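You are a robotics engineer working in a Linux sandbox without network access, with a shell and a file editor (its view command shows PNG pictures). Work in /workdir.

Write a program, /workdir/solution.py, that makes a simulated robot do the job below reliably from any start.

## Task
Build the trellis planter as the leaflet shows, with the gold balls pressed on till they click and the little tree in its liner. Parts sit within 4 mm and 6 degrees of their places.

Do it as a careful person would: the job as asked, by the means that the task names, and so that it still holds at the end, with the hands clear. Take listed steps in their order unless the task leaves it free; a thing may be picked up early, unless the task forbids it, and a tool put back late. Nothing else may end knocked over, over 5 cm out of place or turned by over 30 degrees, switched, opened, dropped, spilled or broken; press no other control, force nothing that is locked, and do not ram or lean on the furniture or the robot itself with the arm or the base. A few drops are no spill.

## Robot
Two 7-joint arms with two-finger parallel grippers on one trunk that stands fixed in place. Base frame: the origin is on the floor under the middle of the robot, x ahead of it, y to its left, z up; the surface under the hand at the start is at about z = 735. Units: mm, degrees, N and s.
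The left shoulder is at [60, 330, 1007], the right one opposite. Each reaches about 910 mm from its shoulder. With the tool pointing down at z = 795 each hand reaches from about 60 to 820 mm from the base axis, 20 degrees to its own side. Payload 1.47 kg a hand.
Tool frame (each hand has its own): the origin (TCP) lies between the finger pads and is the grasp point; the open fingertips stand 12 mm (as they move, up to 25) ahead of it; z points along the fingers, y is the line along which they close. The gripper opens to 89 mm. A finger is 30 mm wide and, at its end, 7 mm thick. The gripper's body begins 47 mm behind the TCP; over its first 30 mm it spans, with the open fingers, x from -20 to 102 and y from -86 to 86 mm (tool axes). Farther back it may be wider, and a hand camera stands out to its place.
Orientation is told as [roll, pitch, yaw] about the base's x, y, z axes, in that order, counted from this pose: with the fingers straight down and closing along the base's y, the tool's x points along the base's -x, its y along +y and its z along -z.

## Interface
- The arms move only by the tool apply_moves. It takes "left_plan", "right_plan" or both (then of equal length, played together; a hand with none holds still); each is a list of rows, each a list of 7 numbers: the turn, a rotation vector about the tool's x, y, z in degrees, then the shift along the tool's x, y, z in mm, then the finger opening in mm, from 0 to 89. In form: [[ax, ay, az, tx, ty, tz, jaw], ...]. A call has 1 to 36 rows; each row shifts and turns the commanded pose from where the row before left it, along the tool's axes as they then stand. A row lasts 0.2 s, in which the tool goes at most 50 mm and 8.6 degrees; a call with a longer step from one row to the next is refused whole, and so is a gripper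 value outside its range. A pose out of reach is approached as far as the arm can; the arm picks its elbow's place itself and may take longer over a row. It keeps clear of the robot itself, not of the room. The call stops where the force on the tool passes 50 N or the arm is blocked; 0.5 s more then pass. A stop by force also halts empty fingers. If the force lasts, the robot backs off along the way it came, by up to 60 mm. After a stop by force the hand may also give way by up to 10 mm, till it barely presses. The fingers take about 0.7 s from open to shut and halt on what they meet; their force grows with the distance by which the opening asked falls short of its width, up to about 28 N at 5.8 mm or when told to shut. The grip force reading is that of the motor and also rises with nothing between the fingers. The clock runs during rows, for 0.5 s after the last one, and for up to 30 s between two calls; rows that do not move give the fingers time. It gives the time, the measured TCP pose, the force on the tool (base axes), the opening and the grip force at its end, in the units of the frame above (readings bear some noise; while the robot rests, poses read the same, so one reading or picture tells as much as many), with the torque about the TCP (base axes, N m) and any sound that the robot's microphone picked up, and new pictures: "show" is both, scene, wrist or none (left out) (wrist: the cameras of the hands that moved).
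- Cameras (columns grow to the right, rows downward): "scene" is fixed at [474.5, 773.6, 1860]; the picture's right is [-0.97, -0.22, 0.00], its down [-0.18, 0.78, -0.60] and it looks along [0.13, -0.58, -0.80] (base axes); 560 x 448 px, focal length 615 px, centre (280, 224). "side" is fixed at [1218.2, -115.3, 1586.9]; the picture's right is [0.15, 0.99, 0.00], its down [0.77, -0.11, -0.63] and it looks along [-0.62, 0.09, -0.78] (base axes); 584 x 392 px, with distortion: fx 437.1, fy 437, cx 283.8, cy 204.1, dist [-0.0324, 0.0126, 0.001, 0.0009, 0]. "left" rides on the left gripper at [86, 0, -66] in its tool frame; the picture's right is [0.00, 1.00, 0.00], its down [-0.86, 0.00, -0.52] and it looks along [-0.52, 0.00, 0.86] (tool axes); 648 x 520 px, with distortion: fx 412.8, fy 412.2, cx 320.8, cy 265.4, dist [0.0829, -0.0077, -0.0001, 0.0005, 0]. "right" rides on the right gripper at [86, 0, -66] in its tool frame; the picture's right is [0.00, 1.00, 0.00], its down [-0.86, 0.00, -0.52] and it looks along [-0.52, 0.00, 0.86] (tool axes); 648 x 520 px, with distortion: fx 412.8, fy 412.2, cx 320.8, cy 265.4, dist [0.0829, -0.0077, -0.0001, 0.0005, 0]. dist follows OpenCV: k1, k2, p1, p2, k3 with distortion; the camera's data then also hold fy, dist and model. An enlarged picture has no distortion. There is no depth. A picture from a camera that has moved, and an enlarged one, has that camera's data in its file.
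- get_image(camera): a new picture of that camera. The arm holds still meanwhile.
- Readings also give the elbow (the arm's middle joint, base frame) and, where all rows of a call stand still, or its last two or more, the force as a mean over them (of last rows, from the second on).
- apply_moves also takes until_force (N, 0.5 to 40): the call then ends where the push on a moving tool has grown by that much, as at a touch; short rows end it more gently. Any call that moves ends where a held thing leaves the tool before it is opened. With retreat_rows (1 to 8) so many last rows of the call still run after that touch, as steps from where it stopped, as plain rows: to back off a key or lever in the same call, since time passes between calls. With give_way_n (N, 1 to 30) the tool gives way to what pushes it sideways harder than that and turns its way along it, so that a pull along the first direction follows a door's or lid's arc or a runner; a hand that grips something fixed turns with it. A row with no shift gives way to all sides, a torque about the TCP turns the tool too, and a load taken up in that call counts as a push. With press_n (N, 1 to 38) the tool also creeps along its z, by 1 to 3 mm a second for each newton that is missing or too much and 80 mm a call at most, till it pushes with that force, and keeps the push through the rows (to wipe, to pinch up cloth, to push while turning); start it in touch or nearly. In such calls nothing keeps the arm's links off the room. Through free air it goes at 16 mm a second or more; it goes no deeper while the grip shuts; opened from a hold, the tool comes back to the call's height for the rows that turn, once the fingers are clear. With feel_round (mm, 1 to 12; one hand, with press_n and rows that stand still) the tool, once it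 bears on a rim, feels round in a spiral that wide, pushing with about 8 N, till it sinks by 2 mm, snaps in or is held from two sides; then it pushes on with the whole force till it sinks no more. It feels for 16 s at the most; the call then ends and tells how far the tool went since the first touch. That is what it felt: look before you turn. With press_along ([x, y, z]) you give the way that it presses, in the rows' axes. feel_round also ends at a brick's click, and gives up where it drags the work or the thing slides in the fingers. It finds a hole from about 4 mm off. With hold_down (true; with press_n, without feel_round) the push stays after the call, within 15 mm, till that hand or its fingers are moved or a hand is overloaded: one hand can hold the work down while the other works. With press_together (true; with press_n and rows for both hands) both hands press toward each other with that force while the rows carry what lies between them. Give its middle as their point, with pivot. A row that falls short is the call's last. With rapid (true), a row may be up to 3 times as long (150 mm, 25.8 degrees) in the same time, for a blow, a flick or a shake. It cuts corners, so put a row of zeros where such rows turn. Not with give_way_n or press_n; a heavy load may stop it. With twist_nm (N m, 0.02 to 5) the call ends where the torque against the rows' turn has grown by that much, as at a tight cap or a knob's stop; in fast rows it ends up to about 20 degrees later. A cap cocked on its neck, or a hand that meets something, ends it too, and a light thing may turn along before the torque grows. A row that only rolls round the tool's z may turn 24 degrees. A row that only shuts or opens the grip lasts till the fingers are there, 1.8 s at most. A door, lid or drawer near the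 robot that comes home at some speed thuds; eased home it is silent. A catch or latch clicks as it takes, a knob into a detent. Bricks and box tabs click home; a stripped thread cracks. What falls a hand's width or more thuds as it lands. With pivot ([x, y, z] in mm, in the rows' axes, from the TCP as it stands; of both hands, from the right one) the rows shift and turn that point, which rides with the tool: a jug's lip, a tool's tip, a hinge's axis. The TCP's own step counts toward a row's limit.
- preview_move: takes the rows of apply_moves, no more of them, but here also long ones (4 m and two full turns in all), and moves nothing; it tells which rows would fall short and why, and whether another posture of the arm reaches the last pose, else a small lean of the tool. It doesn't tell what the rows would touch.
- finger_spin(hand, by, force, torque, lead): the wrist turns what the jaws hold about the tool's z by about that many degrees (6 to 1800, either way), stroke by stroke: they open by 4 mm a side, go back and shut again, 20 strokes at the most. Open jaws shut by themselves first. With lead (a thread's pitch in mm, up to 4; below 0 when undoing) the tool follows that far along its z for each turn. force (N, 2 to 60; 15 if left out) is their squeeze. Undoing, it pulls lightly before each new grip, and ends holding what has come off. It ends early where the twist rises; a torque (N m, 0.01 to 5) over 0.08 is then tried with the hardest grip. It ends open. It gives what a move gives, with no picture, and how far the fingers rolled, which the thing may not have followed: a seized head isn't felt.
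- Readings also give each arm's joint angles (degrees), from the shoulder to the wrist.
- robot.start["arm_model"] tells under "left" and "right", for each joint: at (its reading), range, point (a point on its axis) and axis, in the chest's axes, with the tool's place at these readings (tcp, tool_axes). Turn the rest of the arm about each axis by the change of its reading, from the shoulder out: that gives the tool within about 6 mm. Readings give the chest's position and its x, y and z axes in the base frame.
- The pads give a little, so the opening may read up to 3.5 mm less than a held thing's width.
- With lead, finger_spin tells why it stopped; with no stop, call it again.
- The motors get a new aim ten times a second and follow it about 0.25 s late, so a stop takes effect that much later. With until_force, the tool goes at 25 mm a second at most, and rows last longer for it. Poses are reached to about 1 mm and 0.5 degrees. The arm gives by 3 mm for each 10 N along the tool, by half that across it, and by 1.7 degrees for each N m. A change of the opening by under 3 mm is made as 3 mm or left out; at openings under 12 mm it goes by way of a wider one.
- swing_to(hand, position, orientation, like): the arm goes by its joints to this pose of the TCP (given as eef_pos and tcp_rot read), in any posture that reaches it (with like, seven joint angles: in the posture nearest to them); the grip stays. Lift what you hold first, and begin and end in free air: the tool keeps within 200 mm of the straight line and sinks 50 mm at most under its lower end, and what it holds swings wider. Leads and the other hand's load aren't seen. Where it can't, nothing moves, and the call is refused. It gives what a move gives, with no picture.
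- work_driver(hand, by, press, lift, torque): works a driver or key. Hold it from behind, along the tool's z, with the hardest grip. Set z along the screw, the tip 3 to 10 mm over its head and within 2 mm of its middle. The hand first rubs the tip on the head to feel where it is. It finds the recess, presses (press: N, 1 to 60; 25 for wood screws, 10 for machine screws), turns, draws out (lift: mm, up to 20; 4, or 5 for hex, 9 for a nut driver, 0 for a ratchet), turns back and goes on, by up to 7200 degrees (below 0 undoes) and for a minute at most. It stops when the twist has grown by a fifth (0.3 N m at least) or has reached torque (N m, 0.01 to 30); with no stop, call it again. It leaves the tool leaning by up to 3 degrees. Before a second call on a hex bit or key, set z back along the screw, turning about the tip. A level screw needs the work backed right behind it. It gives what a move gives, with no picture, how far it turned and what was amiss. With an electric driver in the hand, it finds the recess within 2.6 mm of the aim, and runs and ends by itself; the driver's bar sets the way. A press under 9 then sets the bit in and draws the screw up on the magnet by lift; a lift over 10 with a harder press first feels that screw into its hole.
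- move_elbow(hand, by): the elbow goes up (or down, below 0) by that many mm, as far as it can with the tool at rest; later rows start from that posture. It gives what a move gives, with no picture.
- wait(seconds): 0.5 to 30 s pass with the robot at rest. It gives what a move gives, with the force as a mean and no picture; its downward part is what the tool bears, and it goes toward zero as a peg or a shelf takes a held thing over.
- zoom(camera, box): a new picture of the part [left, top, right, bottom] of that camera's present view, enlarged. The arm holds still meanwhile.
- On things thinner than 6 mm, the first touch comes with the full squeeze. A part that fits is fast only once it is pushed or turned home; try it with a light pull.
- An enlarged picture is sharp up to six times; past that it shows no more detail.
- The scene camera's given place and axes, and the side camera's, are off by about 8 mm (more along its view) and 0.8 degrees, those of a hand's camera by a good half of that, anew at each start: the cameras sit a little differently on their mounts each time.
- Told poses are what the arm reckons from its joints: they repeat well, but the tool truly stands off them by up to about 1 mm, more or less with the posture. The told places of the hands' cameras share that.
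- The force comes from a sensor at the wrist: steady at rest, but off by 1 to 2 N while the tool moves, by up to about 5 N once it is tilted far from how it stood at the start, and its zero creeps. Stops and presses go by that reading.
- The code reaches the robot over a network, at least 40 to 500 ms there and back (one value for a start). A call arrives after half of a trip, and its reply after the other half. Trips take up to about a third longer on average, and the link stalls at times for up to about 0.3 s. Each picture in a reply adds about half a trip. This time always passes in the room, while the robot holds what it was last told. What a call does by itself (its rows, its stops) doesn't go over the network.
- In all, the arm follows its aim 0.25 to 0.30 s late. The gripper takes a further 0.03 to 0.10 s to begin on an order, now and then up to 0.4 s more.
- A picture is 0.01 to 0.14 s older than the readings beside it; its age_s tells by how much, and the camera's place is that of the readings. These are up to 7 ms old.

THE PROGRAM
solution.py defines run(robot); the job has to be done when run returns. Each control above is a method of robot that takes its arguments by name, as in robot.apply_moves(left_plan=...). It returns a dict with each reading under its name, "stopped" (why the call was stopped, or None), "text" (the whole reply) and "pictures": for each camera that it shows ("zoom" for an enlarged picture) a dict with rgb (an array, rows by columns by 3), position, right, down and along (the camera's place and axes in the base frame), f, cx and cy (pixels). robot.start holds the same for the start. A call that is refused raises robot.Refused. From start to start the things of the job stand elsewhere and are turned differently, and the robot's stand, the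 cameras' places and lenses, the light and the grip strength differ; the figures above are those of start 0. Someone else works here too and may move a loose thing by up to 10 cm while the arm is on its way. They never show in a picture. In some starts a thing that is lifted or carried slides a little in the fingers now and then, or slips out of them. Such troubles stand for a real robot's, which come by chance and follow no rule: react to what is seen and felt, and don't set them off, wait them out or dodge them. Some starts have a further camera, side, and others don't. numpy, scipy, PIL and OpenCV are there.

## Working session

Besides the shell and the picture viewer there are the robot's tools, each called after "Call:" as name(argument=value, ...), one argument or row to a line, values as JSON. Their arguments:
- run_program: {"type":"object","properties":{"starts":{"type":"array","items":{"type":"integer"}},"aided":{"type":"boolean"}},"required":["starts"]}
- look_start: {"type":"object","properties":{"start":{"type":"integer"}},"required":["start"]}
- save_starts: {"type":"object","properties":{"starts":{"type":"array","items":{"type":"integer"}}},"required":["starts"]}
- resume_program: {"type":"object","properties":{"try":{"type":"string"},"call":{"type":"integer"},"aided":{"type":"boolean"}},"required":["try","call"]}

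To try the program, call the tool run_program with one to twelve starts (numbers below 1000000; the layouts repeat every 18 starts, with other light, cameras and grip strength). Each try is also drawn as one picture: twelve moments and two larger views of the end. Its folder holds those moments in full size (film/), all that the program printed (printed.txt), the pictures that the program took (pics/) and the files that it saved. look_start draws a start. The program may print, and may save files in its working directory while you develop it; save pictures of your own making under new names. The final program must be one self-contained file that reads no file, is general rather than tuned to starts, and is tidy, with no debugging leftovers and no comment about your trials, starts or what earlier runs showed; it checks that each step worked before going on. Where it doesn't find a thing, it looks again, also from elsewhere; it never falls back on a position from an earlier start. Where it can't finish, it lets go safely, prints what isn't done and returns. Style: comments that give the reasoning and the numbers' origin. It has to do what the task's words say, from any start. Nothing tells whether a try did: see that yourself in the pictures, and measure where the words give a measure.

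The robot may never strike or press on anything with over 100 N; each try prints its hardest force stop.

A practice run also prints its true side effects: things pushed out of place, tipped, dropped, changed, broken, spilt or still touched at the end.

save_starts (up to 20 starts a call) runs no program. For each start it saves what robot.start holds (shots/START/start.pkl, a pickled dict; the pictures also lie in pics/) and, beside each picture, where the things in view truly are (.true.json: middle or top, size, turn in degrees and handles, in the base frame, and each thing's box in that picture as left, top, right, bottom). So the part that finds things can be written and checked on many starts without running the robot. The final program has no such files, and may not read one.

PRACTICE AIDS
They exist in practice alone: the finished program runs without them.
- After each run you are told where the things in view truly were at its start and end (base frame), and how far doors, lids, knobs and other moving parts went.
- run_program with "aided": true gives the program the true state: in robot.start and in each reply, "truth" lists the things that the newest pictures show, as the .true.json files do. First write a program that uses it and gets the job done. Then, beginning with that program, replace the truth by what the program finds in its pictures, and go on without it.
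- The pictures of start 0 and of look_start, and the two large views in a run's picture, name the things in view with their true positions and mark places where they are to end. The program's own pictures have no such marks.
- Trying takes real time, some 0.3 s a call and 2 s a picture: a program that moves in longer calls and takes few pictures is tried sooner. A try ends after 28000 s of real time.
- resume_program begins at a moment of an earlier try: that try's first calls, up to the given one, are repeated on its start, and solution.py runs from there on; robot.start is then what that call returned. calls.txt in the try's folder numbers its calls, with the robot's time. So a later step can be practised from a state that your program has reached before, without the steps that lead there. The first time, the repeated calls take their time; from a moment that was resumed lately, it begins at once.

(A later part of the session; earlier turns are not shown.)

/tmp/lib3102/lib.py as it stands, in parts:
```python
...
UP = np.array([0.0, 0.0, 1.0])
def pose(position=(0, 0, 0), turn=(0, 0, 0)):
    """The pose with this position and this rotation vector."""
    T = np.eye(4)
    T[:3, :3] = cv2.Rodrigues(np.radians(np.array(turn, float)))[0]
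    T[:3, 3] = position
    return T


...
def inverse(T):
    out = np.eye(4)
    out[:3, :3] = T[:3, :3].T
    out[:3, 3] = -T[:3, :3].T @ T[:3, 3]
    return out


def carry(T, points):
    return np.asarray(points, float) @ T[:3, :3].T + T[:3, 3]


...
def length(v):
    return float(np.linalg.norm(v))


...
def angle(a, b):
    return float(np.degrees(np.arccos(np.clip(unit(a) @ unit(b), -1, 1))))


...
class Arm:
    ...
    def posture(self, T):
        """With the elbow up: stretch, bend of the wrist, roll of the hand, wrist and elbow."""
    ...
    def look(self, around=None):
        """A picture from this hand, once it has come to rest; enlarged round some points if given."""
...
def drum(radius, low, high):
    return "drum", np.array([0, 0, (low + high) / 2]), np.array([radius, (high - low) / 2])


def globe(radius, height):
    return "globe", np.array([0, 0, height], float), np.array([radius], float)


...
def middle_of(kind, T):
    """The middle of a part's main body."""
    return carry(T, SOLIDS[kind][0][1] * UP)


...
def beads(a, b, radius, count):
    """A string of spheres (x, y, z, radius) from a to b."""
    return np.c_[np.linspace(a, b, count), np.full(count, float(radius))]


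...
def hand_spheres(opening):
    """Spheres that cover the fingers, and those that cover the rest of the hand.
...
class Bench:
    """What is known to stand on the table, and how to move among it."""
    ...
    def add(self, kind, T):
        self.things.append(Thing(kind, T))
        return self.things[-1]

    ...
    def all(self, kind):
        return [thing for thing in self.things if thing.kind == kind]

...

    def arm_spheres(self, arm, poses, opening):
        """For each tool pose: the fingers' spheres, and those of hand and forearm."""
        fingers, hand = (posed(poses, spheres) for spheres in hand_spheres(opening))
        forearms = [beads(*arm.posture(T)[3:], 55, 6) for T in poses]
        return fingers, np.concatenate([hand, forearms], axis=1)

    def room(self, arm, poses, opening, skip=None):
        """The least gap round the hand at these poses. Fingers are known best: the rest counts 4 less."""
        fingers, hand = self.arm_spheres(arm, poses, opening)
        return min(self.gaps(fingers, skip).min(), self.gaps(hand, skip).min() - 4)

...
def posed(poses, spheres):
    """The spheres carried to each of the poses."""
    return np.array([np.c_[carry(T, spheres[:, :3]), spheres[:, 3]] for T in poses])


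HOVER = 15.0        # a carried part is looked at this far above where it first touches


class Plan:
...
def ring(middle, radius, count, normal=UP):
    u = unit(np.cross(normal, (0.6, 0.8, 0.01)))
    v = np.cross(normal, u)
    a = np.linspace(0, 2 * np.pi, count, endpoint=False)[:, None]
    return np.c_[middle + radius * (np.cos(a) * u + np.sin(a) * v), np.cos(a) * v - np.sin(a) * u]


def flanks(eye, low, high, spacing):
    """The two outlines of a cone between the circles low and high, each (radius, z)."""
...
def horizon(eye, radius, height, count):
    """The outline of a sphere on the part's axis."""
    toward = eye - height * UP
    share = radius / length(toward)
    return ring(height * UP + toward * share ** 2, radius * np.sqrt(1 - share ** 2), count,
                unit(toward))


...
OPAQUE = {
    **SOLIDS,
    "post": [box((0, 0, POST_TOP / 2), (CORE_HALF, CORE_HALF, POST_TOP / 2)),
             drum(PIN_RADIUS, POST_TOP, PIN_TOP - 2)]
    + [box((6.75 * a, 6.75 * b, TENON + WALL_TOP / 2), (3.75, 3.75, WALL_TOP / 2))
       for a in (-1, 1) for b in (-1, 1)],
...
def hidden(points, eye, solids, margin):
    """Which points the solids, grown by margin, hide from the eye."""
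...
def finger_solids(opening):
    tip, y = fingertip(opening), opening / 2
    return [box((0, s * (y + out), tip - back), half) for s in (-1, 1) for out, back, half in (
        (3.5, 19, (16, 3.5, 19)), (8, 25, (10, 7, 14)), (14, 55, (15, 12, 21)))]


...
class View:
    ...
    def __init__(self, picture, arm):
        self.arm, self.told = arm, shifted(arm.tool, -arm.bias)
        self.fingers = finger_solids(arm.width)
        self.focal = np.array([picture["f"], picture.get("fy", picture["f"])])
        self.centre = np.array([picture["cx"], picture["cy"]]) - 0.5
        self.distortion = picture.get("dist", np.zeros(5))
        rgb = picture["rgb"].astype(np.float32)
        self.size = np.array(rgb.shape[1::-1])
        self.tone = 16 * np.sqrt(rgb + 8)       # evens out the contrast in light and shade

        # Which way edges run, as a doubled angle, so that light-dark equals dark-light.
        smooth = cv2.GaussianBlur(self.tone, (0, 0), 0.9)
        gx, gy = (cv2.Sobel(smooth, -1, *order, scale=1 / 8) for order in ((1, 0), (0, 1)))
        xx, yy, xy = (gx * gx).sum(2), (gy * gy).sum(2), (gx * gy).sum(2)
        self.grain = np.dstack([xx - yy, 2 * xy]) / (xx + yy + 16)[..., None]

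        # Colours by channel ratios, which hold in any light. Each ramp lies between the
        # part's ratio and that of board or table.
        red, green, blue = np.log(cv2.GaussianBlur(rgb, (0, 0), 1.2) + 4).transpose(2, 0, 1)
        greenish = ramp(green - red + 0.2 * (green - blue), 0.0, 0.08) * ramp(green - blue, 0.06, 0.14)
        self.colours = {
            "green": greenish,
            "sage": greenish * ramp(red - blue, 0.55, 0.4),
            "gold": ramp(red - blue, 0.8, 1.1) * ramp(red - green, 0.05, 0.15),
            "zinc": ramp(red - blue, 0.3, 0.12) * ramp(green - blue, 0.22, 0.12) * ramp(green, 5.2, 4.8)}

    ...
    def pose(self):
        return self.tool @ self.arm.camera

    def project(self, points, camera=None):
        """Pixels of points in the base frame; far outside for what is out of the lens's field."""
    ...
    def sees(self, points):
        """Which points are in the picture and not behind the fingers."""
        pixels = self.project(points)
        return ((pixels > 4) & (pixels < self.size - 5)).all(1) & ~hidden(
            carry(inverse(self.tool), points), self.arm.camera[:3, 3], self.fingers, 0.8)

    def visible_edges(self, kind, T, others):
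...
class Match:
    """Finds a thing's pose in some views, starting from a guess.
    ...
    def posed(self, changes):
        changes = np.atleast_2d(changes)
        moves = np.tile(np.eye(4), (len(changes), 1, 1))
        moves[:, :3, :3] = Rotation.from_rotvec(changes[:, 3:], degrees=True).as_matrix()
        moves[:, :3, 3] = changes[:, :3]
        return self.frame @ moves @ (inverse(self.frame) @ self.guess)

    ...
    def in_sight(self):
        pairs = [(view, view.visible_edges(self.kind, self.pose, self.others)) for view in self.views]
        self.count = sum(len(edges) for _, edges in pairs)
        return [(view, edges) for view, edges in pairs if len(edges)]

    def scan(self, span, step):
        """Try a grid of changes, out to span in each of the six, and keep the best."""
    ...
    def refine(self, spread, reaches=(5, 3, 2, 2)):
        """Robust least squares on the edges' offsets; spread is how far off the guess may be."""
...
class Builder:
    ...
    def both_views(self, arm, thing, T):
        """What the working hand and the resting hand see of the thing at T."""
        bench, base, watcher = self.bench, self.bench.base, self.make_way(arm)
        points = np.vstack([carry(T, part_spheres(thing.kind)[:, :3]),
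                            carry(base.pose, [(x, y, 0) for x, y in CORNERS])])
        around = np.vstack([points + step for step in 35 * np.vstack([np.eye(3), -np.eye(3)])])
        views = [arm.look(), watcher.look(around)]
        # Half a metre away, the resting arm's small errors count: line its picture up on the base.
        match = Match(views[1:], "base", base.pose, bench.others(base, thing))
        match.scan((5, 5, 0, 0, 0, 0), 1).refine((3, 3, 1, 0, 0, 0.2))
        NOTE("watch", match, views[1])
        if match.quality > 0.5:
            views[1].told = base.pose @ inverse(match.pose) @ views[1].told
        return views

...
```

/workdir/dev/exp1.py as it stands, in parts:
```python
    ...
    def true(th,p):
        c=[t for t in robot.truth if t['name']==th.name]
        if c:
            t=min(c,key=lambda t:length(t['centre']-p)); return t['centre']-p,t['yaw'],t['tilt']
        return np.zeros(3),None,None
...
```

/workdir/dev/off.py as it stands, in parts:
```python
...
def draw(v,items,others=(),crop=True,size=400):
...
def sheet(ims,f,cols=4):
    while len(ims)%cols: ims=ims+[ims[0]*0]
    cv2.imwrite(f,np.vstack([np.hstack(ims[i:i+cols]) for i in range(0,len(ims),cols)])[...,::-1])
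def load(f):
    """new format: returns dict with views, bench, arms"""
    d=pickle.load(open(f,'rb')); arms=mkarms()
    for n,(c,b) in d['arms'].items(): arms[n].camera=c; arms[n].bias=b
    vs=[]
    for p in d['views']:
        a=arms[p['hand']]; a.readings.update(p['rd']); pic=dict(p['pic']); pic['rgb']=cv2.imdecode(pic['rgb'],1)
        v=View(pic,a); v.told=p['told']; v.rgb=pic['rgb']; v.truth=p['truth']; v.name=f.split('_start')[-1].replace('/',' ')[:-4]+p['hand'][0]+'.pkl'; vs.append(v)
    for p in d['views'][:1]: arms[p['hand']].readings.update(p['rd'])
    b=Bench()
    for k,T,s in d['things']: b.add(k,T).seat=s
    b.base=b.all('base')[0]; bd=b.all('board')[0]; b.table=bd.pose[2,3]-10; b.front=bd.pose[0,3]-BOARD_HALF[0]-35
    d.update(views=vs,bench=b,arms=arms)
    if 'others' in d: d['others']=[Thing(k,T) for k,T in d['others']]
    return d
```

View /tmp/a.png

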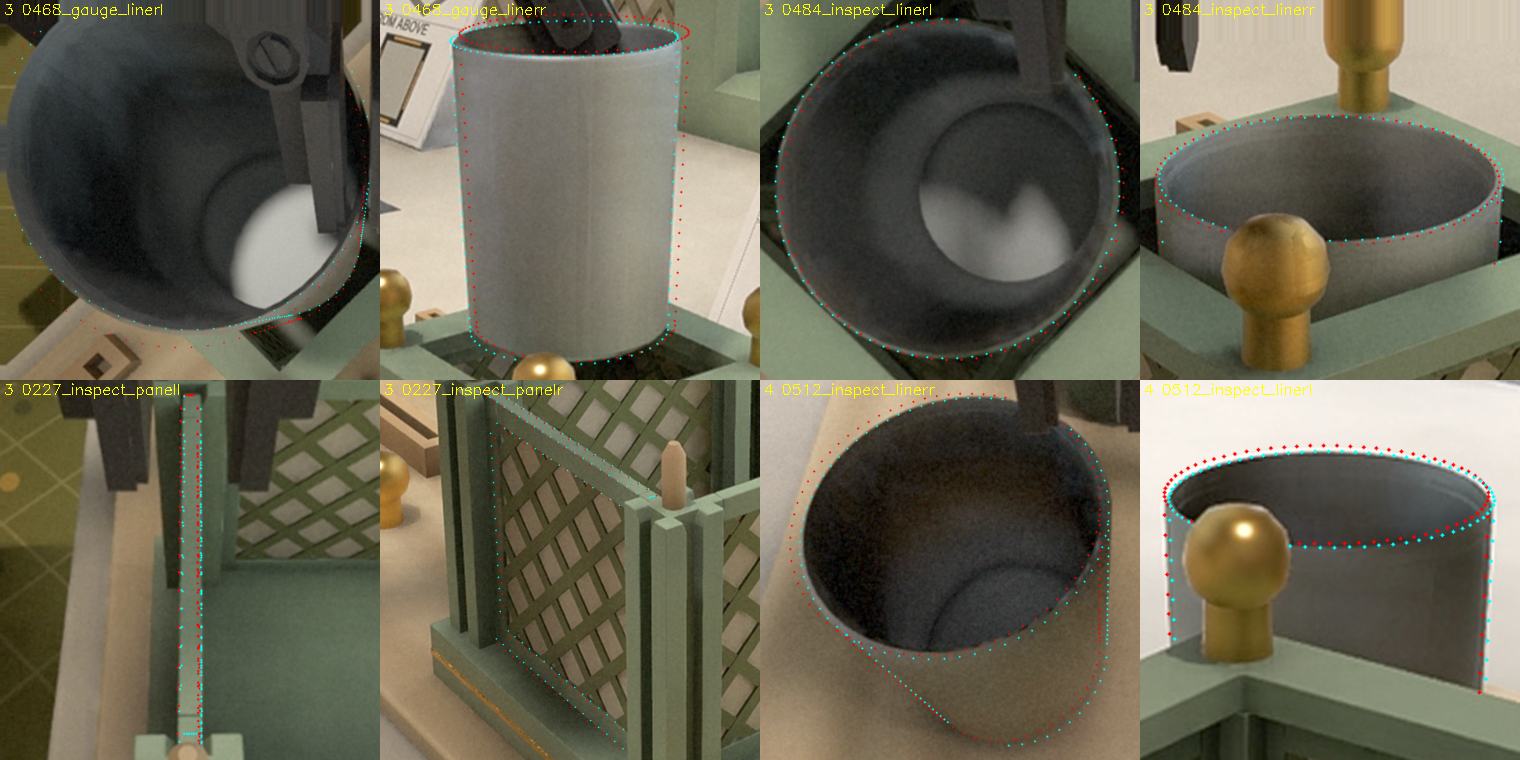

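```bash
cd /workdir && python3 - <<'E'
s=open('src/50_vision.py').read()
s=s.replace("""        self.fingers = finger_solids(arm.width)
""","""        self.fingers = finger_solids(arm.width)
        self.screens = []       # what else is in the way, as (pose, solids)
""")
s=s.replace('''        """Which points are in the picture and not behind the fingers."""
        pixels = self.project(points)
        return ((pixels > 4) & (pixels < self.size - 5)).all(1) & ~hidden(
            carry(inverse(self.tool), points), self.arm.camera[:3, 3], self.fingers, 0.8)
''','''        """Which points are in the picture and not behind the robot."""
        pixels = self.project(points)
        seen = ((pixels > 4) & (pixels < self.size - 5)).all(1)
        for T, solids in [(self.tool, self.fingers)] + self.screens:
            back = inverse(T)
            seen &= ~hidden(carry(back, points), carry(back, self.pose[:3, 3]), solids, 0.8)
        return seen

    def mind(self, arm):
        """Note that the other arm, as it stands now, is in the picture."""
        body = arm_spheres(arm, [arm.tool], arm.width)[1][0]
        self.screens = [(arm.tool, finger_solids(arm.width)),
                        (pose(), [("globe", sphere[:3], sphere[3:]) for sphere in body])]
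''')
open('src/50_vision.py','w').write(s)
s=open('src/40_plan.py').read()
old=s[s.index("    def arm_spheres(self"):s.index("    def room(self")]
s=s.replace(old,"").replace("self.arm_spheres(","arm_spheres(")
s=s.replace('''

HOVER = 15.0''','''

def arm_spheres(arm, poses, opening):
    """For each tool pose: the fingers' spheres, and those of hand and forearm."""
    fingers, hand = (posed(poses, spheres) for spheres in hand_spheres(opening))
    forearms = [beads(*arm.posture(T)[3:], 55, 6) for T in poses]
    return fingers, np.concatenate([hand, forearms], axis=1)


HOVER = 15.0''')
open('src/40_plan.py','w').write(s)
s=open('src/70_job.py').read()
s=s.replace("""watcher.look(around)]
""","""watcher.look(around)]
        views[1].mind(arm)
""")
open('src/70_job.py','w').write(s)
s=open('dev/off.py').read()
s=s.replace("    b=Bench()\n","    if len(vs)==2: vs[1].mind(vs[0].arm)\n    b=Bench()\n")
open('dev/off.py','w').write(s)
import json,glob
seen=set()
for f in glob.glob('shots/0/pics/*.true.json'):
    for t in json.load(open(f))['things']:
        if t['name'] not in seen: seen.add(t['name']); print(t['name'],t.get('size'))
E
grep -A75 'TROUBLE 640' runs/008_start5/log.txt | grep -E 'FIND|PLAN' | head -4;  grep -B3 -A75 'TROUBLE 6038' runs/008_start7/log.txt | grep -E 'PRE|FIND|PLAN' | head -5
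cat > dev/t8.py <<'E'
from off import *
import lib
H={'post':68,'panel':49,'rim':4.5,'liner':60,'tree':108,'ball':16.5}
def vs(kind,T,views):
    c=carry(T,(0,0,H[kind])); tr=[t for v in views for t in v.truth if kind in t['name']]
    if not tr: return np.full(3,np.nan),np.nan
    t=min(tr,key=lambda t:length(t['centre']-c)); return c-t['centre'],t['tilt']
if __name__=='__main__':
  fs=sorted(glob.glob('/workdir/runs/008_start*/*gauge_ball.pkl'))
  for f in fs:
    d=load(f); m=Match(d['views'],'ball',d['guess'],d['others'],d['frame']).scan((6,1,6,0,6,0),(1.5,1,1.5,1,2,1)).refine((3,1,3,2,4,2))
    e,t=vs('ball',m.pose,d['views']); print(f[-21:-15],'q %.2f'%m.quality,[len(e) for _,e in m.in_sight()],m.change,e,'tilt %.1f/%s'%(angle(m.pose[:3,2],UP),t),'guess err',vs('ball',d['guess'],d['views'])[0])
E
cd dev; python3 t8.py | tr -s ' '
```

```text
grooved post [21.0, 21.0, 136.0]
trellis panel [102.0, 5.0, 98.0]
planter rim [144.0, 144.0, 9.0]
zinc liner [90.0, 87.0, 120.0]
silk box tree [78.0, 78.0, 216.0]
ball finial [24.0, 24.0, 33.0]
planter base [148.0, 148.0, 22.0]
FIND tree True q 0.83 n 942 s 0.61 [ 640.6 -136.   746.8] tilt 0
FIND liner True q 0.73 n 688 s 0.87 [ 792.3 -132.7  743.7] tilt 0
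PLAN liner right [ 792.3 -132.7  743.7] tilt 0 -> [ 750.  -219.   744.2] grip 20 cost 4.3 
PLAN liner right [ 749.1 -220.7  743. ] tilt 1 -> [ 750.  -219.   744.2] grip 0 cost 3.6 
PLAN liner right [ 749.  -172.2  743.2] tilt 1 -> [ 748.8 -171.5  744.3] grip 0 cost 3.6 
  PRE liner q 0.46 n 103 [-0.3 -0.5 -0.2  0.   0.2 -1.7] vs [ 0.  -3.3 -2.1] tilt 1.4/0
FIND tree True q 0.79 n 682 s 0.66 [ 734.6 -343.   746.8] tilt 0
FIND liner True q 0.67 n 958 s 0.64 [ 748.5 -169.9  744.2] tilt 1
PLAN liner right [ 748.5 -169.9  744.2] tilt 1 -> [ 748.8 -171.5  744.3] grip 0 cost 3.6 
2/0293 q 0.82 [67, 6] [-0.2 -0.3 -1.7 0.6 2.6 -0. ] [-0.1 -0. 1.5] tilt 3.0/1 guess err [-0.4 -0.3 -0.3]
2/0319 q 0.80 [67, 37] [ 0.1 -0.2 -1.3 0.5 4. -0. ] [ 0.1 -1.3 0.1] tilt 4.5/1 guess err [ 0.3 -1.7 -1.2]
2/0324 q 0.70 [66, 36] [ 0.2 0.1 -0.1 0.7 0.3 -0.1] [-0.5 -0.3 0.7] tilt 0.5/4 guess err [-0.8 -0.3 0.6]
2/0350 q 0.86 [60, 12] [ 0.2 -0.1 -1.4 0. 4.1 0. ] [-0.5 1. 0.3] tilt 3.8/1 guess err [-0.8 1.1 -1.1]
2/0380 q 0.67 [67, 45] [ 0.1 -0.2 0.1 0.1 2.8 -0. ] [0.1 1.1 0.7] tilt 2.6/0 guess err [-0.2 1.3 0.8]
3/0338 q 0.79 [67, 34] [-1. 0.3 -0.1 0.7 2.2 -0. ] [-0.3 1.6 0.6] tilt 2.3/1 guess err [-0.1 0.8 0.5]
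3/0364 q 0.81 [65, 25] [-1. 0.3 -1. -1.2 4.3 0. ] [-1.4 -0.2 0.2] tilt 4.4/2 guess err [-0.8 0.1 -0.8]
3/0369 q 0.71 [64, 52] [-0.2 0. 0.4 0. 0.1 -0. ] [0.4 1.1 0.4] tilt 0.0/3 guess err [0.2 0.9 0.7]
3/0395 q 0.67 [66, 37] [-0.2 0.2 -1.4 -0.2 2.4 0. ] [-0.1 -0.7 0.9] tilt 2.6/0 guess err [-0.3 -0.6 -0.5]
3/0400 q 0.74 [68, 61] [-1.5 0.4 1.8 1.1 -0.2 -0.1] [ 0.7 2.8 -1. ] tilt 1.1/3 guess err [0.2 1.2 0.8]
3/0430 q 0.83 [61, 16] [-1.1 -0.1 -0.2 0.7 3.3 0.1] [-1. 0.2 -0.7] tilt 3.5/1 guess err [-0.2 0.6 -0.7]
3/0435 q 0.89 [62, 8] [ 2.2 0. -1.6 0.2 -2.5 0. ] [-0.6 -0.3 1.7] tilt 2.5/4 guess err [-2.3 -0.8 -0.1]
3/0440 q 0.74 [61, 15] [-1.8 0.1 1.3 0.1 1.9 0. ] [-1.6 -0.8 -0.6] tilt 1.9/1 guess err [-0.4 -0.1 0.9]
4/0307 q 0.64 [67, 33] [-1.9 0.6 0.8 2.1 3.6 -0. ] [ 0.3 1.1 -0.8] tilt 4.4/1 guess err [ 0.7 -0.6 -0. ]
4/0333 q 0.87 [62, 8] [ 0. -0.4 -2.5 0. 3.2 -0. ] [ 1. -0.5 2.2] tilt 3.4/0 guess err [ 0.7 -0.9 -0.3]
4/0338 q 0.65 [62, 29] [-0.4 -0. 0.4 0.2 0.3 -0. ] [ 0.3 -1. 0.6] tilt 0.5/3 guess err [ 0.7 -0.9 0.9]
4/0364 q 0.83 [61, 46] [-0. -0.6 -0.6 -0.4 2.1 0.1] [-0.1 -1.3 0.5] tilt 1.9/1 guess err [ 0.5 -1.6 -0.1]
4/0392 q 0.76 [69, 18] [ 0.9 0. -2.4 0.1 -0.5 -0.3] [-0.9 -0.7 0. ] tilt 0.6/1 guess err [ 1.2 0.5 -0.4]
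4/0450 q 0.70 [71, 20] [ 1.6 0.1 -1.6 0.1 -5.2 -0.2] [-1. -1.3 -0.4] tilt 5.4/1 guess err [ 0.6 -0.5 0.2]
4/0455 q 0.73 [70, 35] [-0. 0.2 0. 0.3 -0.3 -0.4] [-1.1 -1.4 0.2] tilt 0.4/6 guess err [-1.1 -1.5 0.2]
5/0298 q 0.70 [65, 40] [ 0.2 0.3 0.6 -0.4 3.3 0. ] [ 0.5 -1. -0.2] tilt 3.4/1 guess err [ 0.2 -1.5 0.4]
5/0304 q 0.83 [67, 59] [-0.5 0.2 0.7 0.7 -0.1 -0. ] [-0.1 1.4 -0.6] tilt 0.8/3 guess err [-0.3 0.9 0.1]
5/0330 q 0.85 [66, 54] [-1.2 0.3 -0.8 1.1 3. -0. ] [ 0.1 1.7 -0.7] tilt 3.1/1 guess err [-0.2 0.8 -1.6]
5/0335 q 0.84 [67] [ 1.1 0.1 -1.3 0.4 -0.6 -0. ] [-0.3 0.1 1.3] tilt 0.7/3 guess err [-0.8 1.1 0.1]
5/0361 q 0.79 [66] [ 0.4 0.4 -2. 0.1 2.8 -0. ] [-0.1 -0.4 1.7] tilt 3.3/1 guess err [-0.4 0.3 -0.3]
5/0417 q 0.85 [67] [ 0. 0.4 -2.3 0.7 2.5 -0. ] [0.4 0.1 1.1] tilt 2.8/1 guess err [ 0.4 0.5 -1.2]
5/0422 q 0.79 [67, 52] [ 1.1 0.3 0.2 0.9 -4.2 -0.1] [ 0.2 1.5 -1. ] tilt 4.2/9 guess err [ 0.8 1.9 -0.6]
5/0427 q 0.74 [66, 38] [ 1.3 -0.3 -1.5 -1.2 -1.6 0.1] [0.1 0.1 0.9] tilt 2.1/5 guess err [ 1.2 0.9 -0.5]
5/0453 q 0.84 [58, 39] [ 0.5 0. -1.4 -0.5 0.7 -0.1] [-0. -0.3 0. ] tilt 1.2/0 guess err [-0.3 -0.4 -1.5]
6/0323 q 0.90 [62, 6] [ 0.7 0.3 -1.3 1.6 1.4 -0. ] [ 0.6 -0.1 1.8] tilt 2.0/1 guess err [-0.2 0. 0.5]
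6/0352 q 0.67 [60, 53] [ 0.3 -0.7 -1. -0.7 3.6 0.3] [ 0.3 -0.4 1.1] tilt 3.8/1 guess err [-0.7 0. 0.3]
6/0357 q 0.75 [60, 40] [ 0.1 -0. -0.3 0.3 0.6 -0.1] [-0.8 -0.4 2.1] tilt 0.4/4 guess err [-0.7 -0.6 1.8]
6/0438 q 0.63 [69, 15] [ 1.9 0.2 -1.9 0.5 0.2 -0.8] [-1. 0.4 0.2] tilt 0.7/1 guess err [1.6 0.2 0.8]
6/0497 q 0.43 [67, 5] [-0.8 0.4 0.7 0.3 -1.7 -0.6] [1.7 1.1 1.4] tilt 2.1/13 guess err [0.6 0.8 1. ]
6/0555 q 0.65 [69, 13] [ 1. 0.3 -1.3 0.6 -1. -1. ] [-1.4 0.6 0.7] tilt 1.5/1 guess err [0.1 0.4 1. ]
7/0292 q 0.82 [65, 59] [-1.1 0.1 -0.5 -0.1 2.1 0. ] [0.5 0.2 0. ] tilt 2.2/1 guess err [ 0.1 -0.7 -0.4]
7/0318 q 0.82 [65, 34] [ 0.5 0.3 0.2 -0. 2.4 0. ] [-0.8 -0.4 1. ] tilt 2.4/0 guess err [-0.5 0.3 1.3]
7/0344 q 0.82 [58, 13] [-0.9 -0. -0.7 -0.5 1.5 -0.1] [-0.1 -0.6 0.4] tilt 1.6/1 guess err [ 0.7 -1. -0.2]
7/0370 q 0.88 [43, 21] [-1.4 0.2 0.1 0.8 1.6 0.5] [-0.4 -0.4 -0.3] tilt 1.7/0 guess err [ 0.5 -0.8 0.5]
```

```bash
cd /workdir/dev && cat > t9.py <<'E'
from t8 import *
fs=sorted(glob.glob('/workdir/runs/008_start*/*gauge_ball.pkl')); D=[load(f) for f in fs]
D=[d for d in D if vs('ball',d['guess'],d['views'])[1]<=1 and angle(d['guess'][:3,2],UP)<1.5]
print(len(D))
for R,N,M in [(11.85,7.8,21),(12,7.8,21),(12.1,7.8,21),(12,8,21),(12,7.6,21),(12,7.8,21.5),(12,8,21.5),(12,7.8,22),(12,8,22)]:
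    lib.edges_of=lambda kind,eye: np.vstack([ring((0,0,0),N,30),flanks(eye,(N,0),(N,11),1.5),horizon(eye,R,M,48)])
    lib.OPAQUE['ball']=[globe(R,M),drum(N,0,12)]
    r=[]
    for d in D:
        m=Match(d['views'],'ball',d['guess'],d['others'],d['frame']).refine((3,1,3,2,4,2),(6,5,3,2,2)); r.append(np.r_[m.quality,m.change])
    r=np.array(r); print(R,N,M,'q %.3f'%r[:,0].mean(),r.mean(0)[1:],r.std(0)[1:])
E
python3 t9.py
cat > t10.py <<'E'
from t8 import *
fs=[f for n in (2,3,4,5,7) for k in ('pre','gauge','inspect') for f in sorted(glob.glob(f'/workdir/runs/008_start{n}/*{k}_liner.pkl'))[:3]]; D=[load(f) for f in fs]
print(len(D))
for R,Z,R1,R0 in [(44,120,44,42),(44.5,120,44,42),(45,120,44,42),(45,119,44,42),(44.5,119,44,42),(45,119,44,44),(45,119,44,43),(45,119,43,42),(45,119,43,41),(44.5,119,43.5,42),(45.5,119,44,42)]:
    lib.edges_of=lambda kind,eye: np.vstack([ring((0,0,Z),R,72),ring((0,0,0),R0,48),flanks(eye,(R0,0),(R1,120),6)])
    lib.OPAQUE['liner']=[drum(R0,0,Z),drum(R,Z-2,Z)]
    r=[]
    for d in D:
        m=Match(d['views'],'liner',d['pose'],d['others'],pose(middle_of('liner',d['pose']))).refine((3,3,3,2,2,2),(6,5,3,2,2)); r.append(np.r_[m.quality,vs('liner',m.pose,d['views'])[0],angle(m.pose[:3,2],UP)])
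    r=np.array(r); print(R,Z,R1,R0,'q %.3f'%r[:,0].mean(),np.nanmean(r,0)[1:],np.nanstd(r,0)[1:])
E
python3 t10.py
```

```text
26
11.85 7.8 21 q 0.749 [-0.1 -0.  -0.9  0.1  1.7 -0.1] [1.  0.3 0.9 0.6 2.1 0.3]
12 7.8 21 q 0.769 [-0.4  0.  -0.6  0.2  2.2 -0.1] [1.1 0.3 1.  0.6 2.2 0.4]
12.1 7.8 21 q 0.766 [-0.6  0.  -0.4  0.3  2.4 -0.1] [1.1 0.3 0.9 0.6 2.3 0.3]
12 8 21 q 0.743 [-0.4  0.  -0.6  0.2  1.4 -0.1] [1.1 0.3 1.  0.5 1.9 0.4]
12 7.6 21 q 0.792 [-0.4  0.  -0.6  0.2  3.2 -0. ] [1.1 0.3 1.  0.7 2.4 0.4]
12 7.8 21.5 q 0.780 [-0.2  0.  -0.3  0.3  1.  -0. ] [0.8 0.3 0.8 0.5 1.5 0.3]
12 8 21.5 q 0.741 [-0.3 -0.  -0.2  0.2  0.3 -0.1] [1.  0.3 0.9 0.5 1.4 0.3]
12 7.8 22 q 0.764 [-0.1  0.  -0.   0.3 -0.2 -0.1] [0.8 0.3 0.8 0.5 1.2 0.3]
12 8 22 q 0.732 [-0.2  0.   0.   0.2 -1.  -0.1] [0.8 0.3 0.9 0.5 1.  0.3]
40
44 120 44 42 q 0.758 [-0.2 -0.5 -1.5  1.2] [0.7 1.  0.7 0.5]
44.5 120 44 42 q 0.712 [-0.2 -0.5 -2.   1.2] [0.9 1.1 1.1 0.6]
45 120 44 42 q 0.664 [-0.3 -0.6 -2.5  1.2] [1.1 1.2 1.6 0.7]
45 119 44 42 q 0.671 [-0.3 -0.6 -1.5  1.3] [1.  1.3 1.6 0.7]
44.5 119 44 42 q 0.711 [-0.2 -0.5 -1.   1.1] [0.8 1.1 1.1 0.6]
45 119 44 44 q 0.663 [ 0.1 -0.6 -2.1  1.6] [1.2 1.6 1.7 0.6]
45 119 44 43 q 0.672 [-0.  -0.6 -1.8  1.4] [1.  1.3 1.6 0.6]
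45 119 43 42 q 0.664 [-0.6 -0.7 -1.5  1.3] [0.9 1.3 1.6 0.6]
45 119 43 41 q 0.640 [-0.9 -0.6 -1.2  1.4] [1.1 1.4 1.5 0.7]
44.5 119 43.5 42 q 0.704 [-0.4 -0.6 -0.9  1.2] [0.8 1.2 1.1 0.6]
45.5 119 44 42 q 0.634 [-0.4 -0.6 -2.1  1.4] [1.  1.4 2.2 0.7]
```

```bash
cd /workdir/dev && sed -i 's/^for R,N,M in .*/for R,N,M,B in [(11.9,7.6,21.5,7.6),(11.9,7.6,22,7.6),(11.9,7.5,21.5,8),(11.9,7.5,21,8),(11.9,7.6,21.5,8),(11.9,7.6,21.2,8.3),(12,7.5,21.5,8),(12,7.4,21.5,8),(12,7.5,21.5,7.8),(12,7.3,21.5,8)]:/; s/ring((0,0,0),N,30),flanks(eye,(N,0)/ring((0,0,0),B,30),flanks(eye,(B,0)/; s/print(R,N,M,/print(R,N,M,B,/' t9.py && python3 t9.py; sed -i 's/^for R,Z,R1,R0 in .*/for R,Z,R1,R0 in [(43.5,120,43.5,42),(43.5,120,43.5,41.5),(43.7,119.5,43.5,42),(43.7,119.5,43.5,42.5),(43.2,120,43.2,42),(43.5,120,43,42),(43.5,120,43.5,42.5),(43.5,120,43.5,43)]:/' t10.py; python3 t10.py; python3 - <<'E'
from off import *
ims=[]
for f in ['3/0468_gauge_liner','3/0484_inspect_liner','6/0438_gauge_ball']:
    d=load('/workdir/runs/008_start'+f+'.pkl')
    for v in d['views']: ims.append(draw(v,[(d['kind'],d['pose'],(0,255,255))],d['others'],size=750))
sheet([ims[0],ims[1],ims[3],ims[4]],'/tmp/a.png',2)
E
```

```text
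26
11.9 7.6 21.5 7.6 q 0.797 [-0.   0.  -0.5  0.3  1.6 -0. ] [0.8 0.3 0.9 0.5 1.6 0.2]
11.9 7.6 22 7.6 q 0.777 [ 0.1  0.1 -0.2  0.4  0.4 -0.1] [0.7 0.3 0.9 0.6 1.3 0.3]
11.9 7.5 21.5 8 q 0.773 [-0.   0.  -0.5  0.2 -0.  -0.1] [0.7 0.3 0.8 0.5 1.3 0.3]
11.9 7.5 21 8 q 0.752 [-0.2 -0.  -0.7  0.1  1.1 -0.1] [1.  0.3 0.9 0.5 1.8 0.4]
11.9 7.6 21.5 8 q 0.770 [-0.1  0.  -0.4  0.2 -0.  -0.1] [0.8 0.3 0.8 0.5 1.3 0.3]
11.9 7.6 21.2 8.3 q 0.709 [-0.3 -0.  -0.5  0.2 -0.4 -0.2] [1.  0.3 0.9 0.6 1.3 0.5]
12 7.5 21.5 8 q 0.767 [-0.2  0.  -0.3  0.2  0.2 -0.1] [0.8 0.3 0.8 0.5 1.4 0.2]
12 7.4 21.5 8 q 0.771 [-0.2  0.1 -0.4  0.3  0.2 -0.1] [0.7 0.3 0.8 0.5 1.4 0.2]
12 7.5 21.5 7.8 q 0.798 [-0.2  0.  -0.4  0.3  0.9 -0. ] [0.8 0.3 0.9 0.5 1.8 0.2]
12 7.3 21.5 8 q 0.773 [-0.2  0.1 -0.4  0.3  0.3 -0.1] [0.8 0.3 0.8 0.5 1.3 0.3]
40
43.5 120 43.5 42 q 0.744 [-0.3 -0.4 -1.   1.1] [0.8 1.2 0.8 0.5]
43.5 120 43.5 41.5 q 0.735 [-0.4 -0.4 -0.9  1.1] [0.8 1.2 0.8 0.5]
43.7 119.5 43.5 42 q 0.745 [-0.2 -0.4 -0.7  1.2] [0.8 1.3 0.8 0.5]
43.7 119.5 43.5 42.5 q 0.748 [-0.1 -0.3 -0.7  1.3] [0.8 1.4 0.7 0.7]
43.2 120 43.2 42 q 0.729 [-0.2 -0.3 -0.7  1. ] [0.9 1.2 0.8 0.6]
43.5 120 43 42 q 0.721 [-0.3 -0.5 -0.9  1.1] [0.9 1.1 0.8 0.5]
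43.5 120 43.5 42.5 q 0.754 [-0.2 -0.4 -1.   1.2] [0.8 1.2 0.8 0.6]
43.5 120 43.5 43 q 0.745 [-0.1 -0.4 -1.2  1.2] [0.8 1.3 0.8 0.6]
```

View /tmp/a.png

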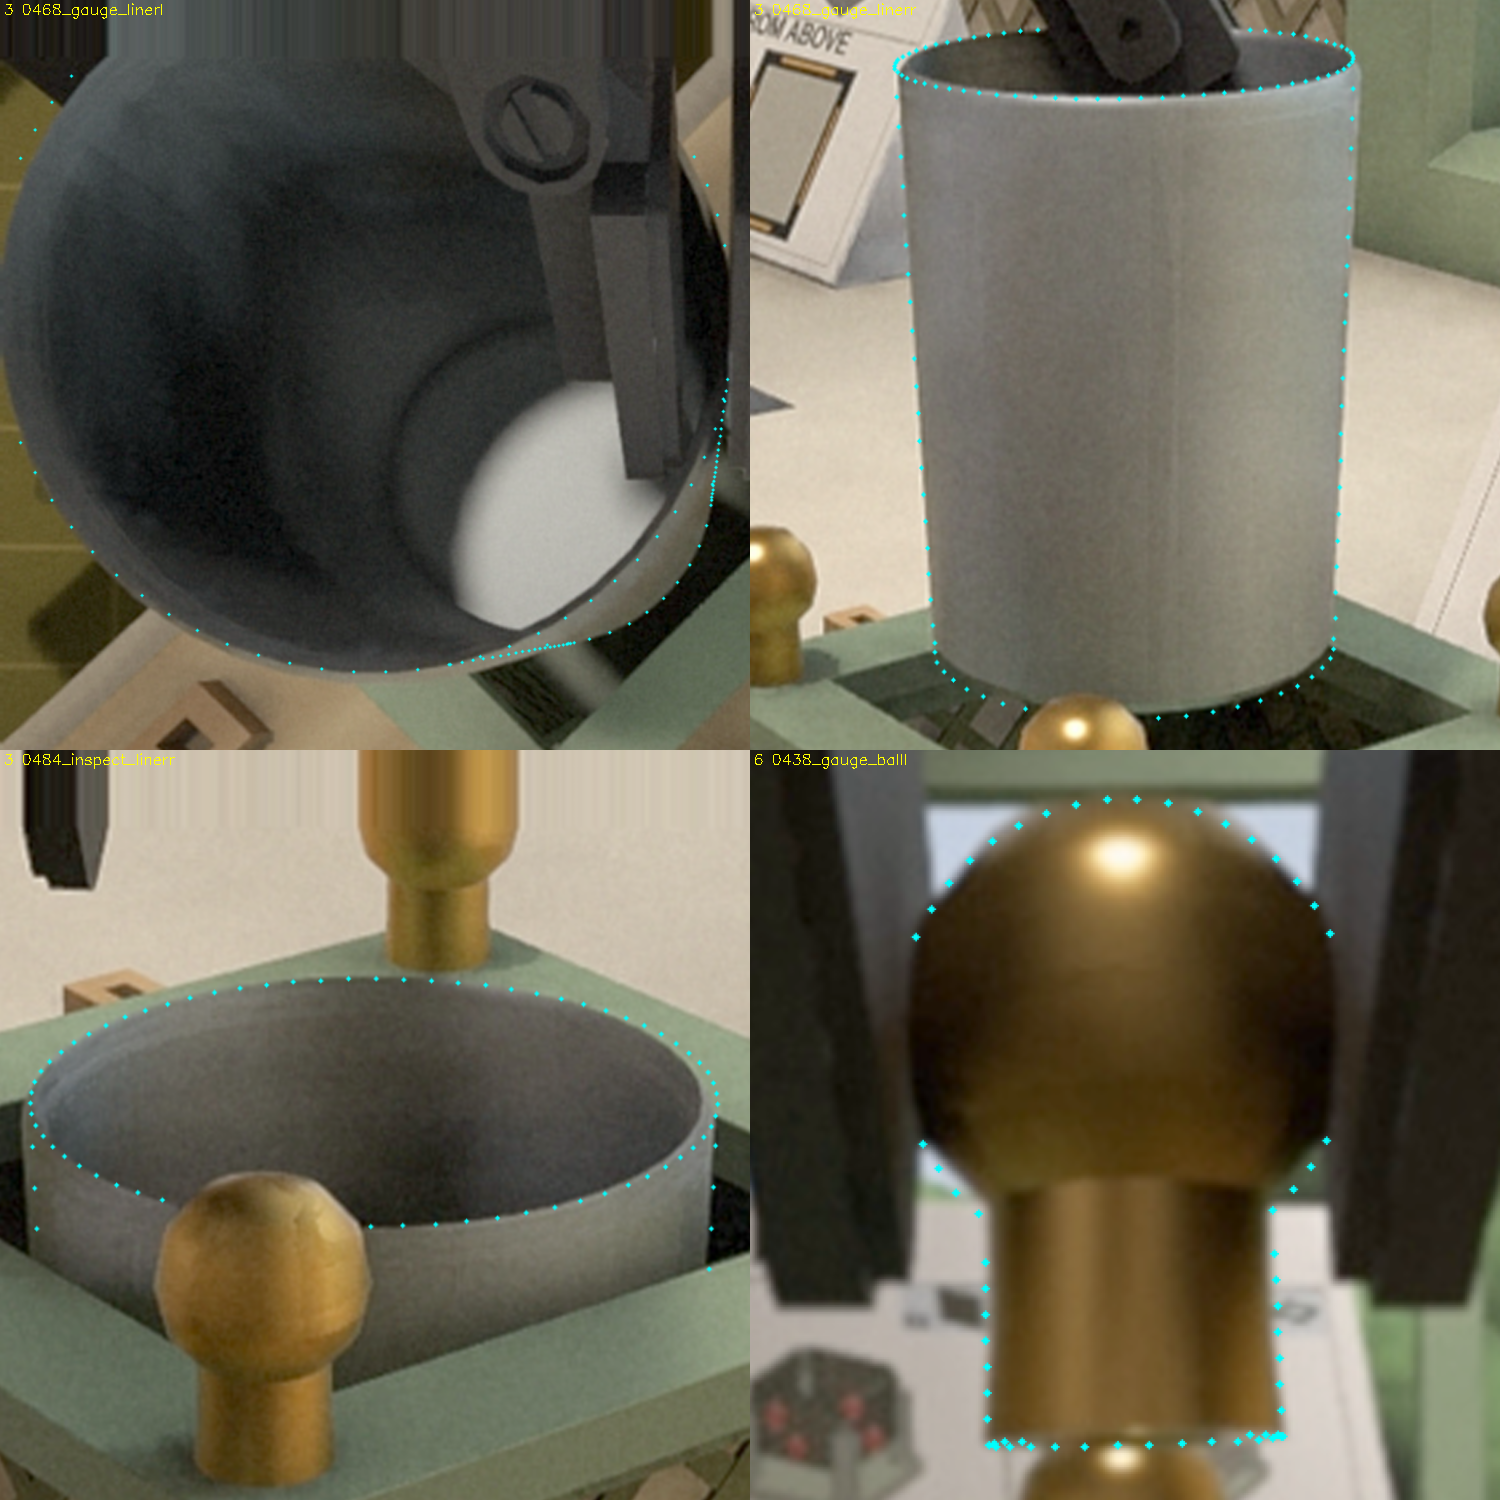

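```bash
cd /workdir/dev && cat > t10.py <<'E'
from t8 import *
fs=[f for n in (2,3,4,5,7) for k in ('pre','gauge','inspect') for f in sorted(glob.glob(f'/workdir/runs/008_start{n}/*{k}_liner.pkl'))[:3]]; D=[load(f) for f in fs]
print(len(D))
for R,RI,Z,R1,R0 in [(44.5,42.5,119.5,44.3,42),(44.5,43,119.5,44.3,42),(44.3,42.7,119.5,44.3,42),(45,43,119.5,44.3,42),(44.7,43.2,119.5,44.3,42),(44.5,43,119.5,44.5,42),(44.5,43,119.5,44.5,41.5),(44.5,43,119.5,44.5,42.5),(44.2,42.2,119.5,44.2,42),(44,42.5,119.5,44,42)]:
    lib.edges_of=lambda kind,eye: np.vstack([ring((0,0,Z),R,60),ring((0,0,Z),RI,60),ring((0,0,0.5),R0-.3,48),flanks(eye,(R0,0),(R1,120),5)])
    lib.OPAQUE['liner']=[drum(R0-.3,0.5,Z),drum(R,Z-2,Z)]
    r=[]
    for d in D:
        m=Match(d['views'],'liner',d['pose'],d['others'],pose(middle_of('liner',d['pose']))).scan((2,2,2,0,0,0),1).refine((3,3,3,2,2,2),(3,3,2,2)); r.append(np.r_[m.quality,vs('liner',m.pose,d['views'])[0],angle(m.pose[:3,2],UP)])
    r=np.array(r); print(R,RI,Z,R1,R0,'q %.3f %.2f'%(r[:,0].mean(),r[:,0].min()),np.nanmean(r,0)[1:],np.nanstd(r,0)[1:])
E
python3 t10.py
cat > t9.py <<'E'
from t8 import *
fs=sorted(glob.glob('/workdir/runs/008_start*/*gauge_ball.pkl')); D=[load(f) for f in fs]
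D=[d for d in D if vs('ball',d['guess'],d['views'])[1]<=1 and angle(d['guess'][:3,2],UP)<1.5]
for R,N,M,B,L in [(11.9,7.6,21.5,7.7,0),(11.9,7.6,21.5,7.7,16),(11.9,7.6,21,7.7,16),(11.9,7.6,21.8,7.7,16),(11.7,7.6,21.5,7.7,0),(11.7,7.6,21.5,7.7,16),(11.8,7.6,21.7,7.7,0),(11.8,7.5,21.7,7.5,0),(11.8,7.5,21.7,7.7,0)]:
    def eo(kind,eye):
        h=horizon(eye,R,M,48); return np.vstack([ring((0,0,0),B,30),flanks(eye,(B,0),(N,11),1.5),h[h[:,2]>L]])
    lib.edges_of=eo
    lib.OPAQUE['ball']=[globe(R,M),drum(N,0,12)]
    r=[]
    for d in D:
        m=Match(d['views'],'ball',d['guess'],d['others'],d['frame']).refine((3,1,3,2,4,2),(6,5,3,2,2)); r.append(np.r_[m.quality,m.change])
    r=np.array(r); print(R,N,M,B,L,'q %.3f'%r[:,0].mean(),r.mean(0)[1:],r.std(0)[1:])
E
python3 t9.py
```

```text
40
44.5 42.5 119.5 44.3 42 q 0.658 0.57 [-0.1 -0.3 -0.8  0.8] [0.9 1.  0.9 0.6]
44.5 43 119.5 44.3 42 q 0.677 0.48 [-0.2 -0.4 -0.6  0.8] [1.  1.1 0.8 0.6]
44.3 42.7 119.5 44.3 42 q 0.685 0.58 [-0.1 -0.4 -0.5  0.9] [1.  1.  0.8 0.7]
45 43 119.5 44.3 42 q 0.644 0.51 [-0.1 -0.4 -0.9  0.8] [0.9 0.9 1.2 0.6]
44.7 43.2 119.5 44.3 42 q 0.663 0.54 [-0.3 -0.4 -0.9  0.9] [0.9 0.8 0.9 0.6]
44.5 43 119.5 44.5 42 q 0.686 0.48 [-0.2 -0.4 -0.7  0.8] [0.9 1.  0.8 0.6]
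44.5 43 119.5 44.5 41.5 q 0.687 0.48 [-0.3 -0.4 -0.5  0.9] [0.8 0.9 0.8 0.5]
44.5 43 119.5 44.5 42.5 q 0.681 0.38 [-0.2 -0.3 -0.7  0.8] [0.9 1.1 0.8 0.5]
44.2 42.2 119.5 44.2 42 q 0.667 0.59 [-0.2 -0.3 -0.6  0.9] [0.9 1.  0.9 0.6]
44 42.5 119.5 44 42 q 0.692 0.58 [-0.  -0.3 -0.3  0.9] [1.  1.  1.  0.6]
11.9 7.6 21.5 7.7 0 q 0.798 [-0.   0.  -0.5  0.3  1.1 -0. ] [0.8 0.3 0.9 0.5 1.8 0.2]
11.9 7.6 21.5 7.7 16 q 0.809 [-0.1  0.  -0.4  0.3  1.1 -0. ] [0.8 0.3 0.8 0.7 1.8 0.2]
11.9 7.6 21 7.7 16 q 0.805 [-0.1 -0.  -0.7  0.   1.7 -0. ] [1.  0.3 0.9 0.9 2.6 0.3]
11.9 7.6 21.8 7.7 16 q 0.795 [ 0.   0.  -0.3  0.2  0.4 -0. ] [0.8 0.3 0.9 0.6 1.5 0.2]
11.7 7.6 21.5 7.7 0 q 0.770 [ 0.3  0.  -0.7  0.1  0.4 -0. ] [0.7 0.3 0.8 0.6 1.6 0.3]
11.7 7.6 21.5 7.7 16 q 0.797 [ 0.1  0.  -0.6  0.2  0.9 -0.1] [0.8 0.3 0.8 0.5 2.1 0.3]
11.8 7.6 21.7 7.7 0 q 0.766 [ 0.2  0.1 -0.5  0.3  0.5 -0. ] [0.7 0.3 0.9 0.5 1.3 0.3]
11.8 7.5 21.7 7.5 0 q 0.759 [ 0.3  0.  -0.6  0.3  1.2 -0.1] [0.7 0.3 0.9 0.6 1.6 0.3]
11.8 7.5 21.7 7.7 0 q 0.777 [ 0.2  0.1 -0.6  0.3  0.5 -0. ] [0.7 0.3 0.9 0.5 1.3 0.3]
```

```bash
cd /workdir/runs; (grep -B12 -A8 'TROUBLE 438' 008_start6/log.txt;  grep -B10 -A12 'TROUBLE 555' 008_start6/log.txt) | sed 's/ q \[[^]]*\]//' | cut -c1-190; tail -5 008_start6/printed.txt | cut -c1-300
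```

```text
425 ap l 846 24  [641.6 292.0 830.7] [0.2 18.3 -79.6] F [-0.3 0.1 0.5] w 38.1 0.1  
  PRE ball q 0.65 n 69 [ 0.8  0.5 -0.  -0.  -0.  -1.2] vs [ 0.9 -1.  -0.4] tilt 78.4/79
428 ap l 848 3  [641.2 299.5 808.8] [-0.1 18.5 -81.0] F [-0.7 -0.1 0.5] w 38.1 0.1  
429 ap l 851 12 until=6 [638.8 313.7 763.6] [-0.1 18.5 -81.0] F [-0.5 -0.1 0.4] w 38.1 0.0  
430 ap l 852 1  [638.9 313.7 763.8] [-0.1 18.5 -81.0] F [-0.8 -0.1 1.0] w 23.5 27.8  
431 ap l 856 13  [631.6 358.0 802.3] [-0.3 -60.3 -80.2] F [-1.2 -0.5 0.0] w 23.5 27.7  
432 ap l 864 36  [561.4 -35.0 962.3] [-49.7 -0.5 71.3] F [-1.2 -0.2 -0.4] w 23.2 28.1  
433 ap l 868 15  [537.6 -169.9 931.7] [-0.3 -60.0 -0.3] F [-1.0 -0.3 0.2] w 23.2 28.2  
434 ap l 869 3  [539.3 -169.5 932.8] [0.6 -60.2 -0.5] F [-0.6 0.1 -0.1] w 23.2 27.7  
  watch q 0.87 n 70 [-1.4 -0.6 -0.2]
  GAUGE ball q 0.41 n 140 [ 1.9  0.2 -1.8  0.8 -1.8 -1.3] vs [-0.7  0.3  0.1] tilt 2.4/1
  GAUGE ball q 0.42 n 132 [ 1.8  0.1 -1.8  0.8 -4.3 -1.3] vs [-0.5  0.2  0.2] tilt 4.7/1
TROUBLE 438 the ball is not to be seen in the hand
439 ap l 880 36  [616.1 275.8 961.6] [46.7 -28.9 -136.6] F [-1.1 0.1 0.3] w 23.2 27.5  
440 ap l 883 15  [629.7 357.5 802.0] [0.1 -60.2 -80.6] F [-1.5 -0.4 -0.2] w 23.2 27.8  
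441 ap l 886 26 until=5 [635.1 335.9 794.7] [-0.3 -21.6 -80.8] F [-1.1 0.3 -0.3] w 0.0 21.7 stopped in row 10 (left hand): the held thing left the tool; the commanded pose is now the measure
442 ap l 887 1  [635.0 335.8 794.4] [-0.2 -21.6 -80.9] F [-1.1 0.2 0.3] w 12.9 0.0  
443 ap l 889 6  [632.7 349.9 832.0] [-0.2 -21.6 -81.0] F [-0.9 -0.4 0.3] w 12.9 0.1  
444 ap l 894 24  [384.5 202.5 1092.4] [-0.3 -35.0 -52.7] F [-0.8 -0.2 0.0] w 12.9 0.0  
445 ap l 896 1  [384.5 202.5 1092.4] [-0.3 -35.0 -52.7] F [-0.8 -0.2 0.1] w 88.8 0.1  
446 ap l 900 20  [534.1 539.1 1072.8] [-0.3 46.7 179.9] F [-0.9 0.3 0.3] w 88.8 0.1  
  PRE ball q 0.79 n 70 [-0.2 -0.3 -0.  -0.  -0.  -1.9] vs [ 1.1 -0.4 -1.4] tilt 78.6/79
546 ap l 1092 3  [624.2 421.3 807.8] [0.2 18.7 -70.5] F [-0.5 0.0 -0.1] w 38.1 0.0  
547 ap l 1095 12 until=6 [618.8 435.5 762.8] [0.2 18.7 -70.5] F [-0.2 0.1 0.5] w 38.1 0.0  
548 ap l 1096 1  [618.5 435.3 763.5] [0.1 18.6 -70.5] F [-1.2 -0.7 2.5] w 23.5 28.0  
549 ap l 1099 12  [604.3 476.5 801.4] [0.0 -60.1 -70.4] F [-0.2 0.0 0.2] w 23.5 26.9  
550 ap l 1107 36  [557.3 7.4 961.0] [-51.1 5.5 76.7] F [-0.5 -0.6 0.2] w 23.5 28.0  
551 ap l 1111 16  [539.8 -170.3 931.0] [-0.1 -60.0 0.1] F [-0.4 0.0 -0.2] w 23.5 27.5  
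  watch q 0.90 n 69 [-1.5 -1.  -0.3]
  GAUGE ball q 0.40 n 140 [ 0.7  0.3 -1.   0.5 -2.8 -0.9] vs [-0.8  0.6  0.9] tilt 3.0/1
  GAUGE ball q 0.39 n 134 [ 0.9  0.3 -1.2  0.5 -3.5 -0.7] vs [-1.   0.6  0.8] tilt 3.7/1
TROUBLE 555 the ball is not to be seen in the hand
556 ap l 1120 36  [574.6 173.6 992.5] [13.0 47.4 159.6] F [-1.0 -0.7 -0.3] w 0.0 21.1 stopped in row 26 (left hand): the held thing left the tool; the commanded pose is now the measured one 
557 ap l 1121 1  [573.9 173.5 992.4] [13.1 47.5 159.7] F [-0.5 0.0 -0.3] w 12.9 0.0  
558 ap l 1123 6  [550.7 192.4 1018.1] [13.1 47.5 159.6] F [-0.8 0.0 0.1] w 12.9 0.1  
559 ap l 1129 29  [384.4 201.9 1093.1] [-0.2 -35.0 -53.1] F [-0.5 0.2 0.2] w 12.9 0.0  
560 ap l 1131 1  [384.4 201.9 1093.1] [-0.2 -35.0 -53.1] F [-0.5 0.4 0.2] w 88.8 0.0  
Looking again: the ball is not to be seen in the hand.
   at call 497
Looking again: the ball is not to be seen in the hand.
   at call 555
Stopped: the ball is not to be seen in the hand.
```

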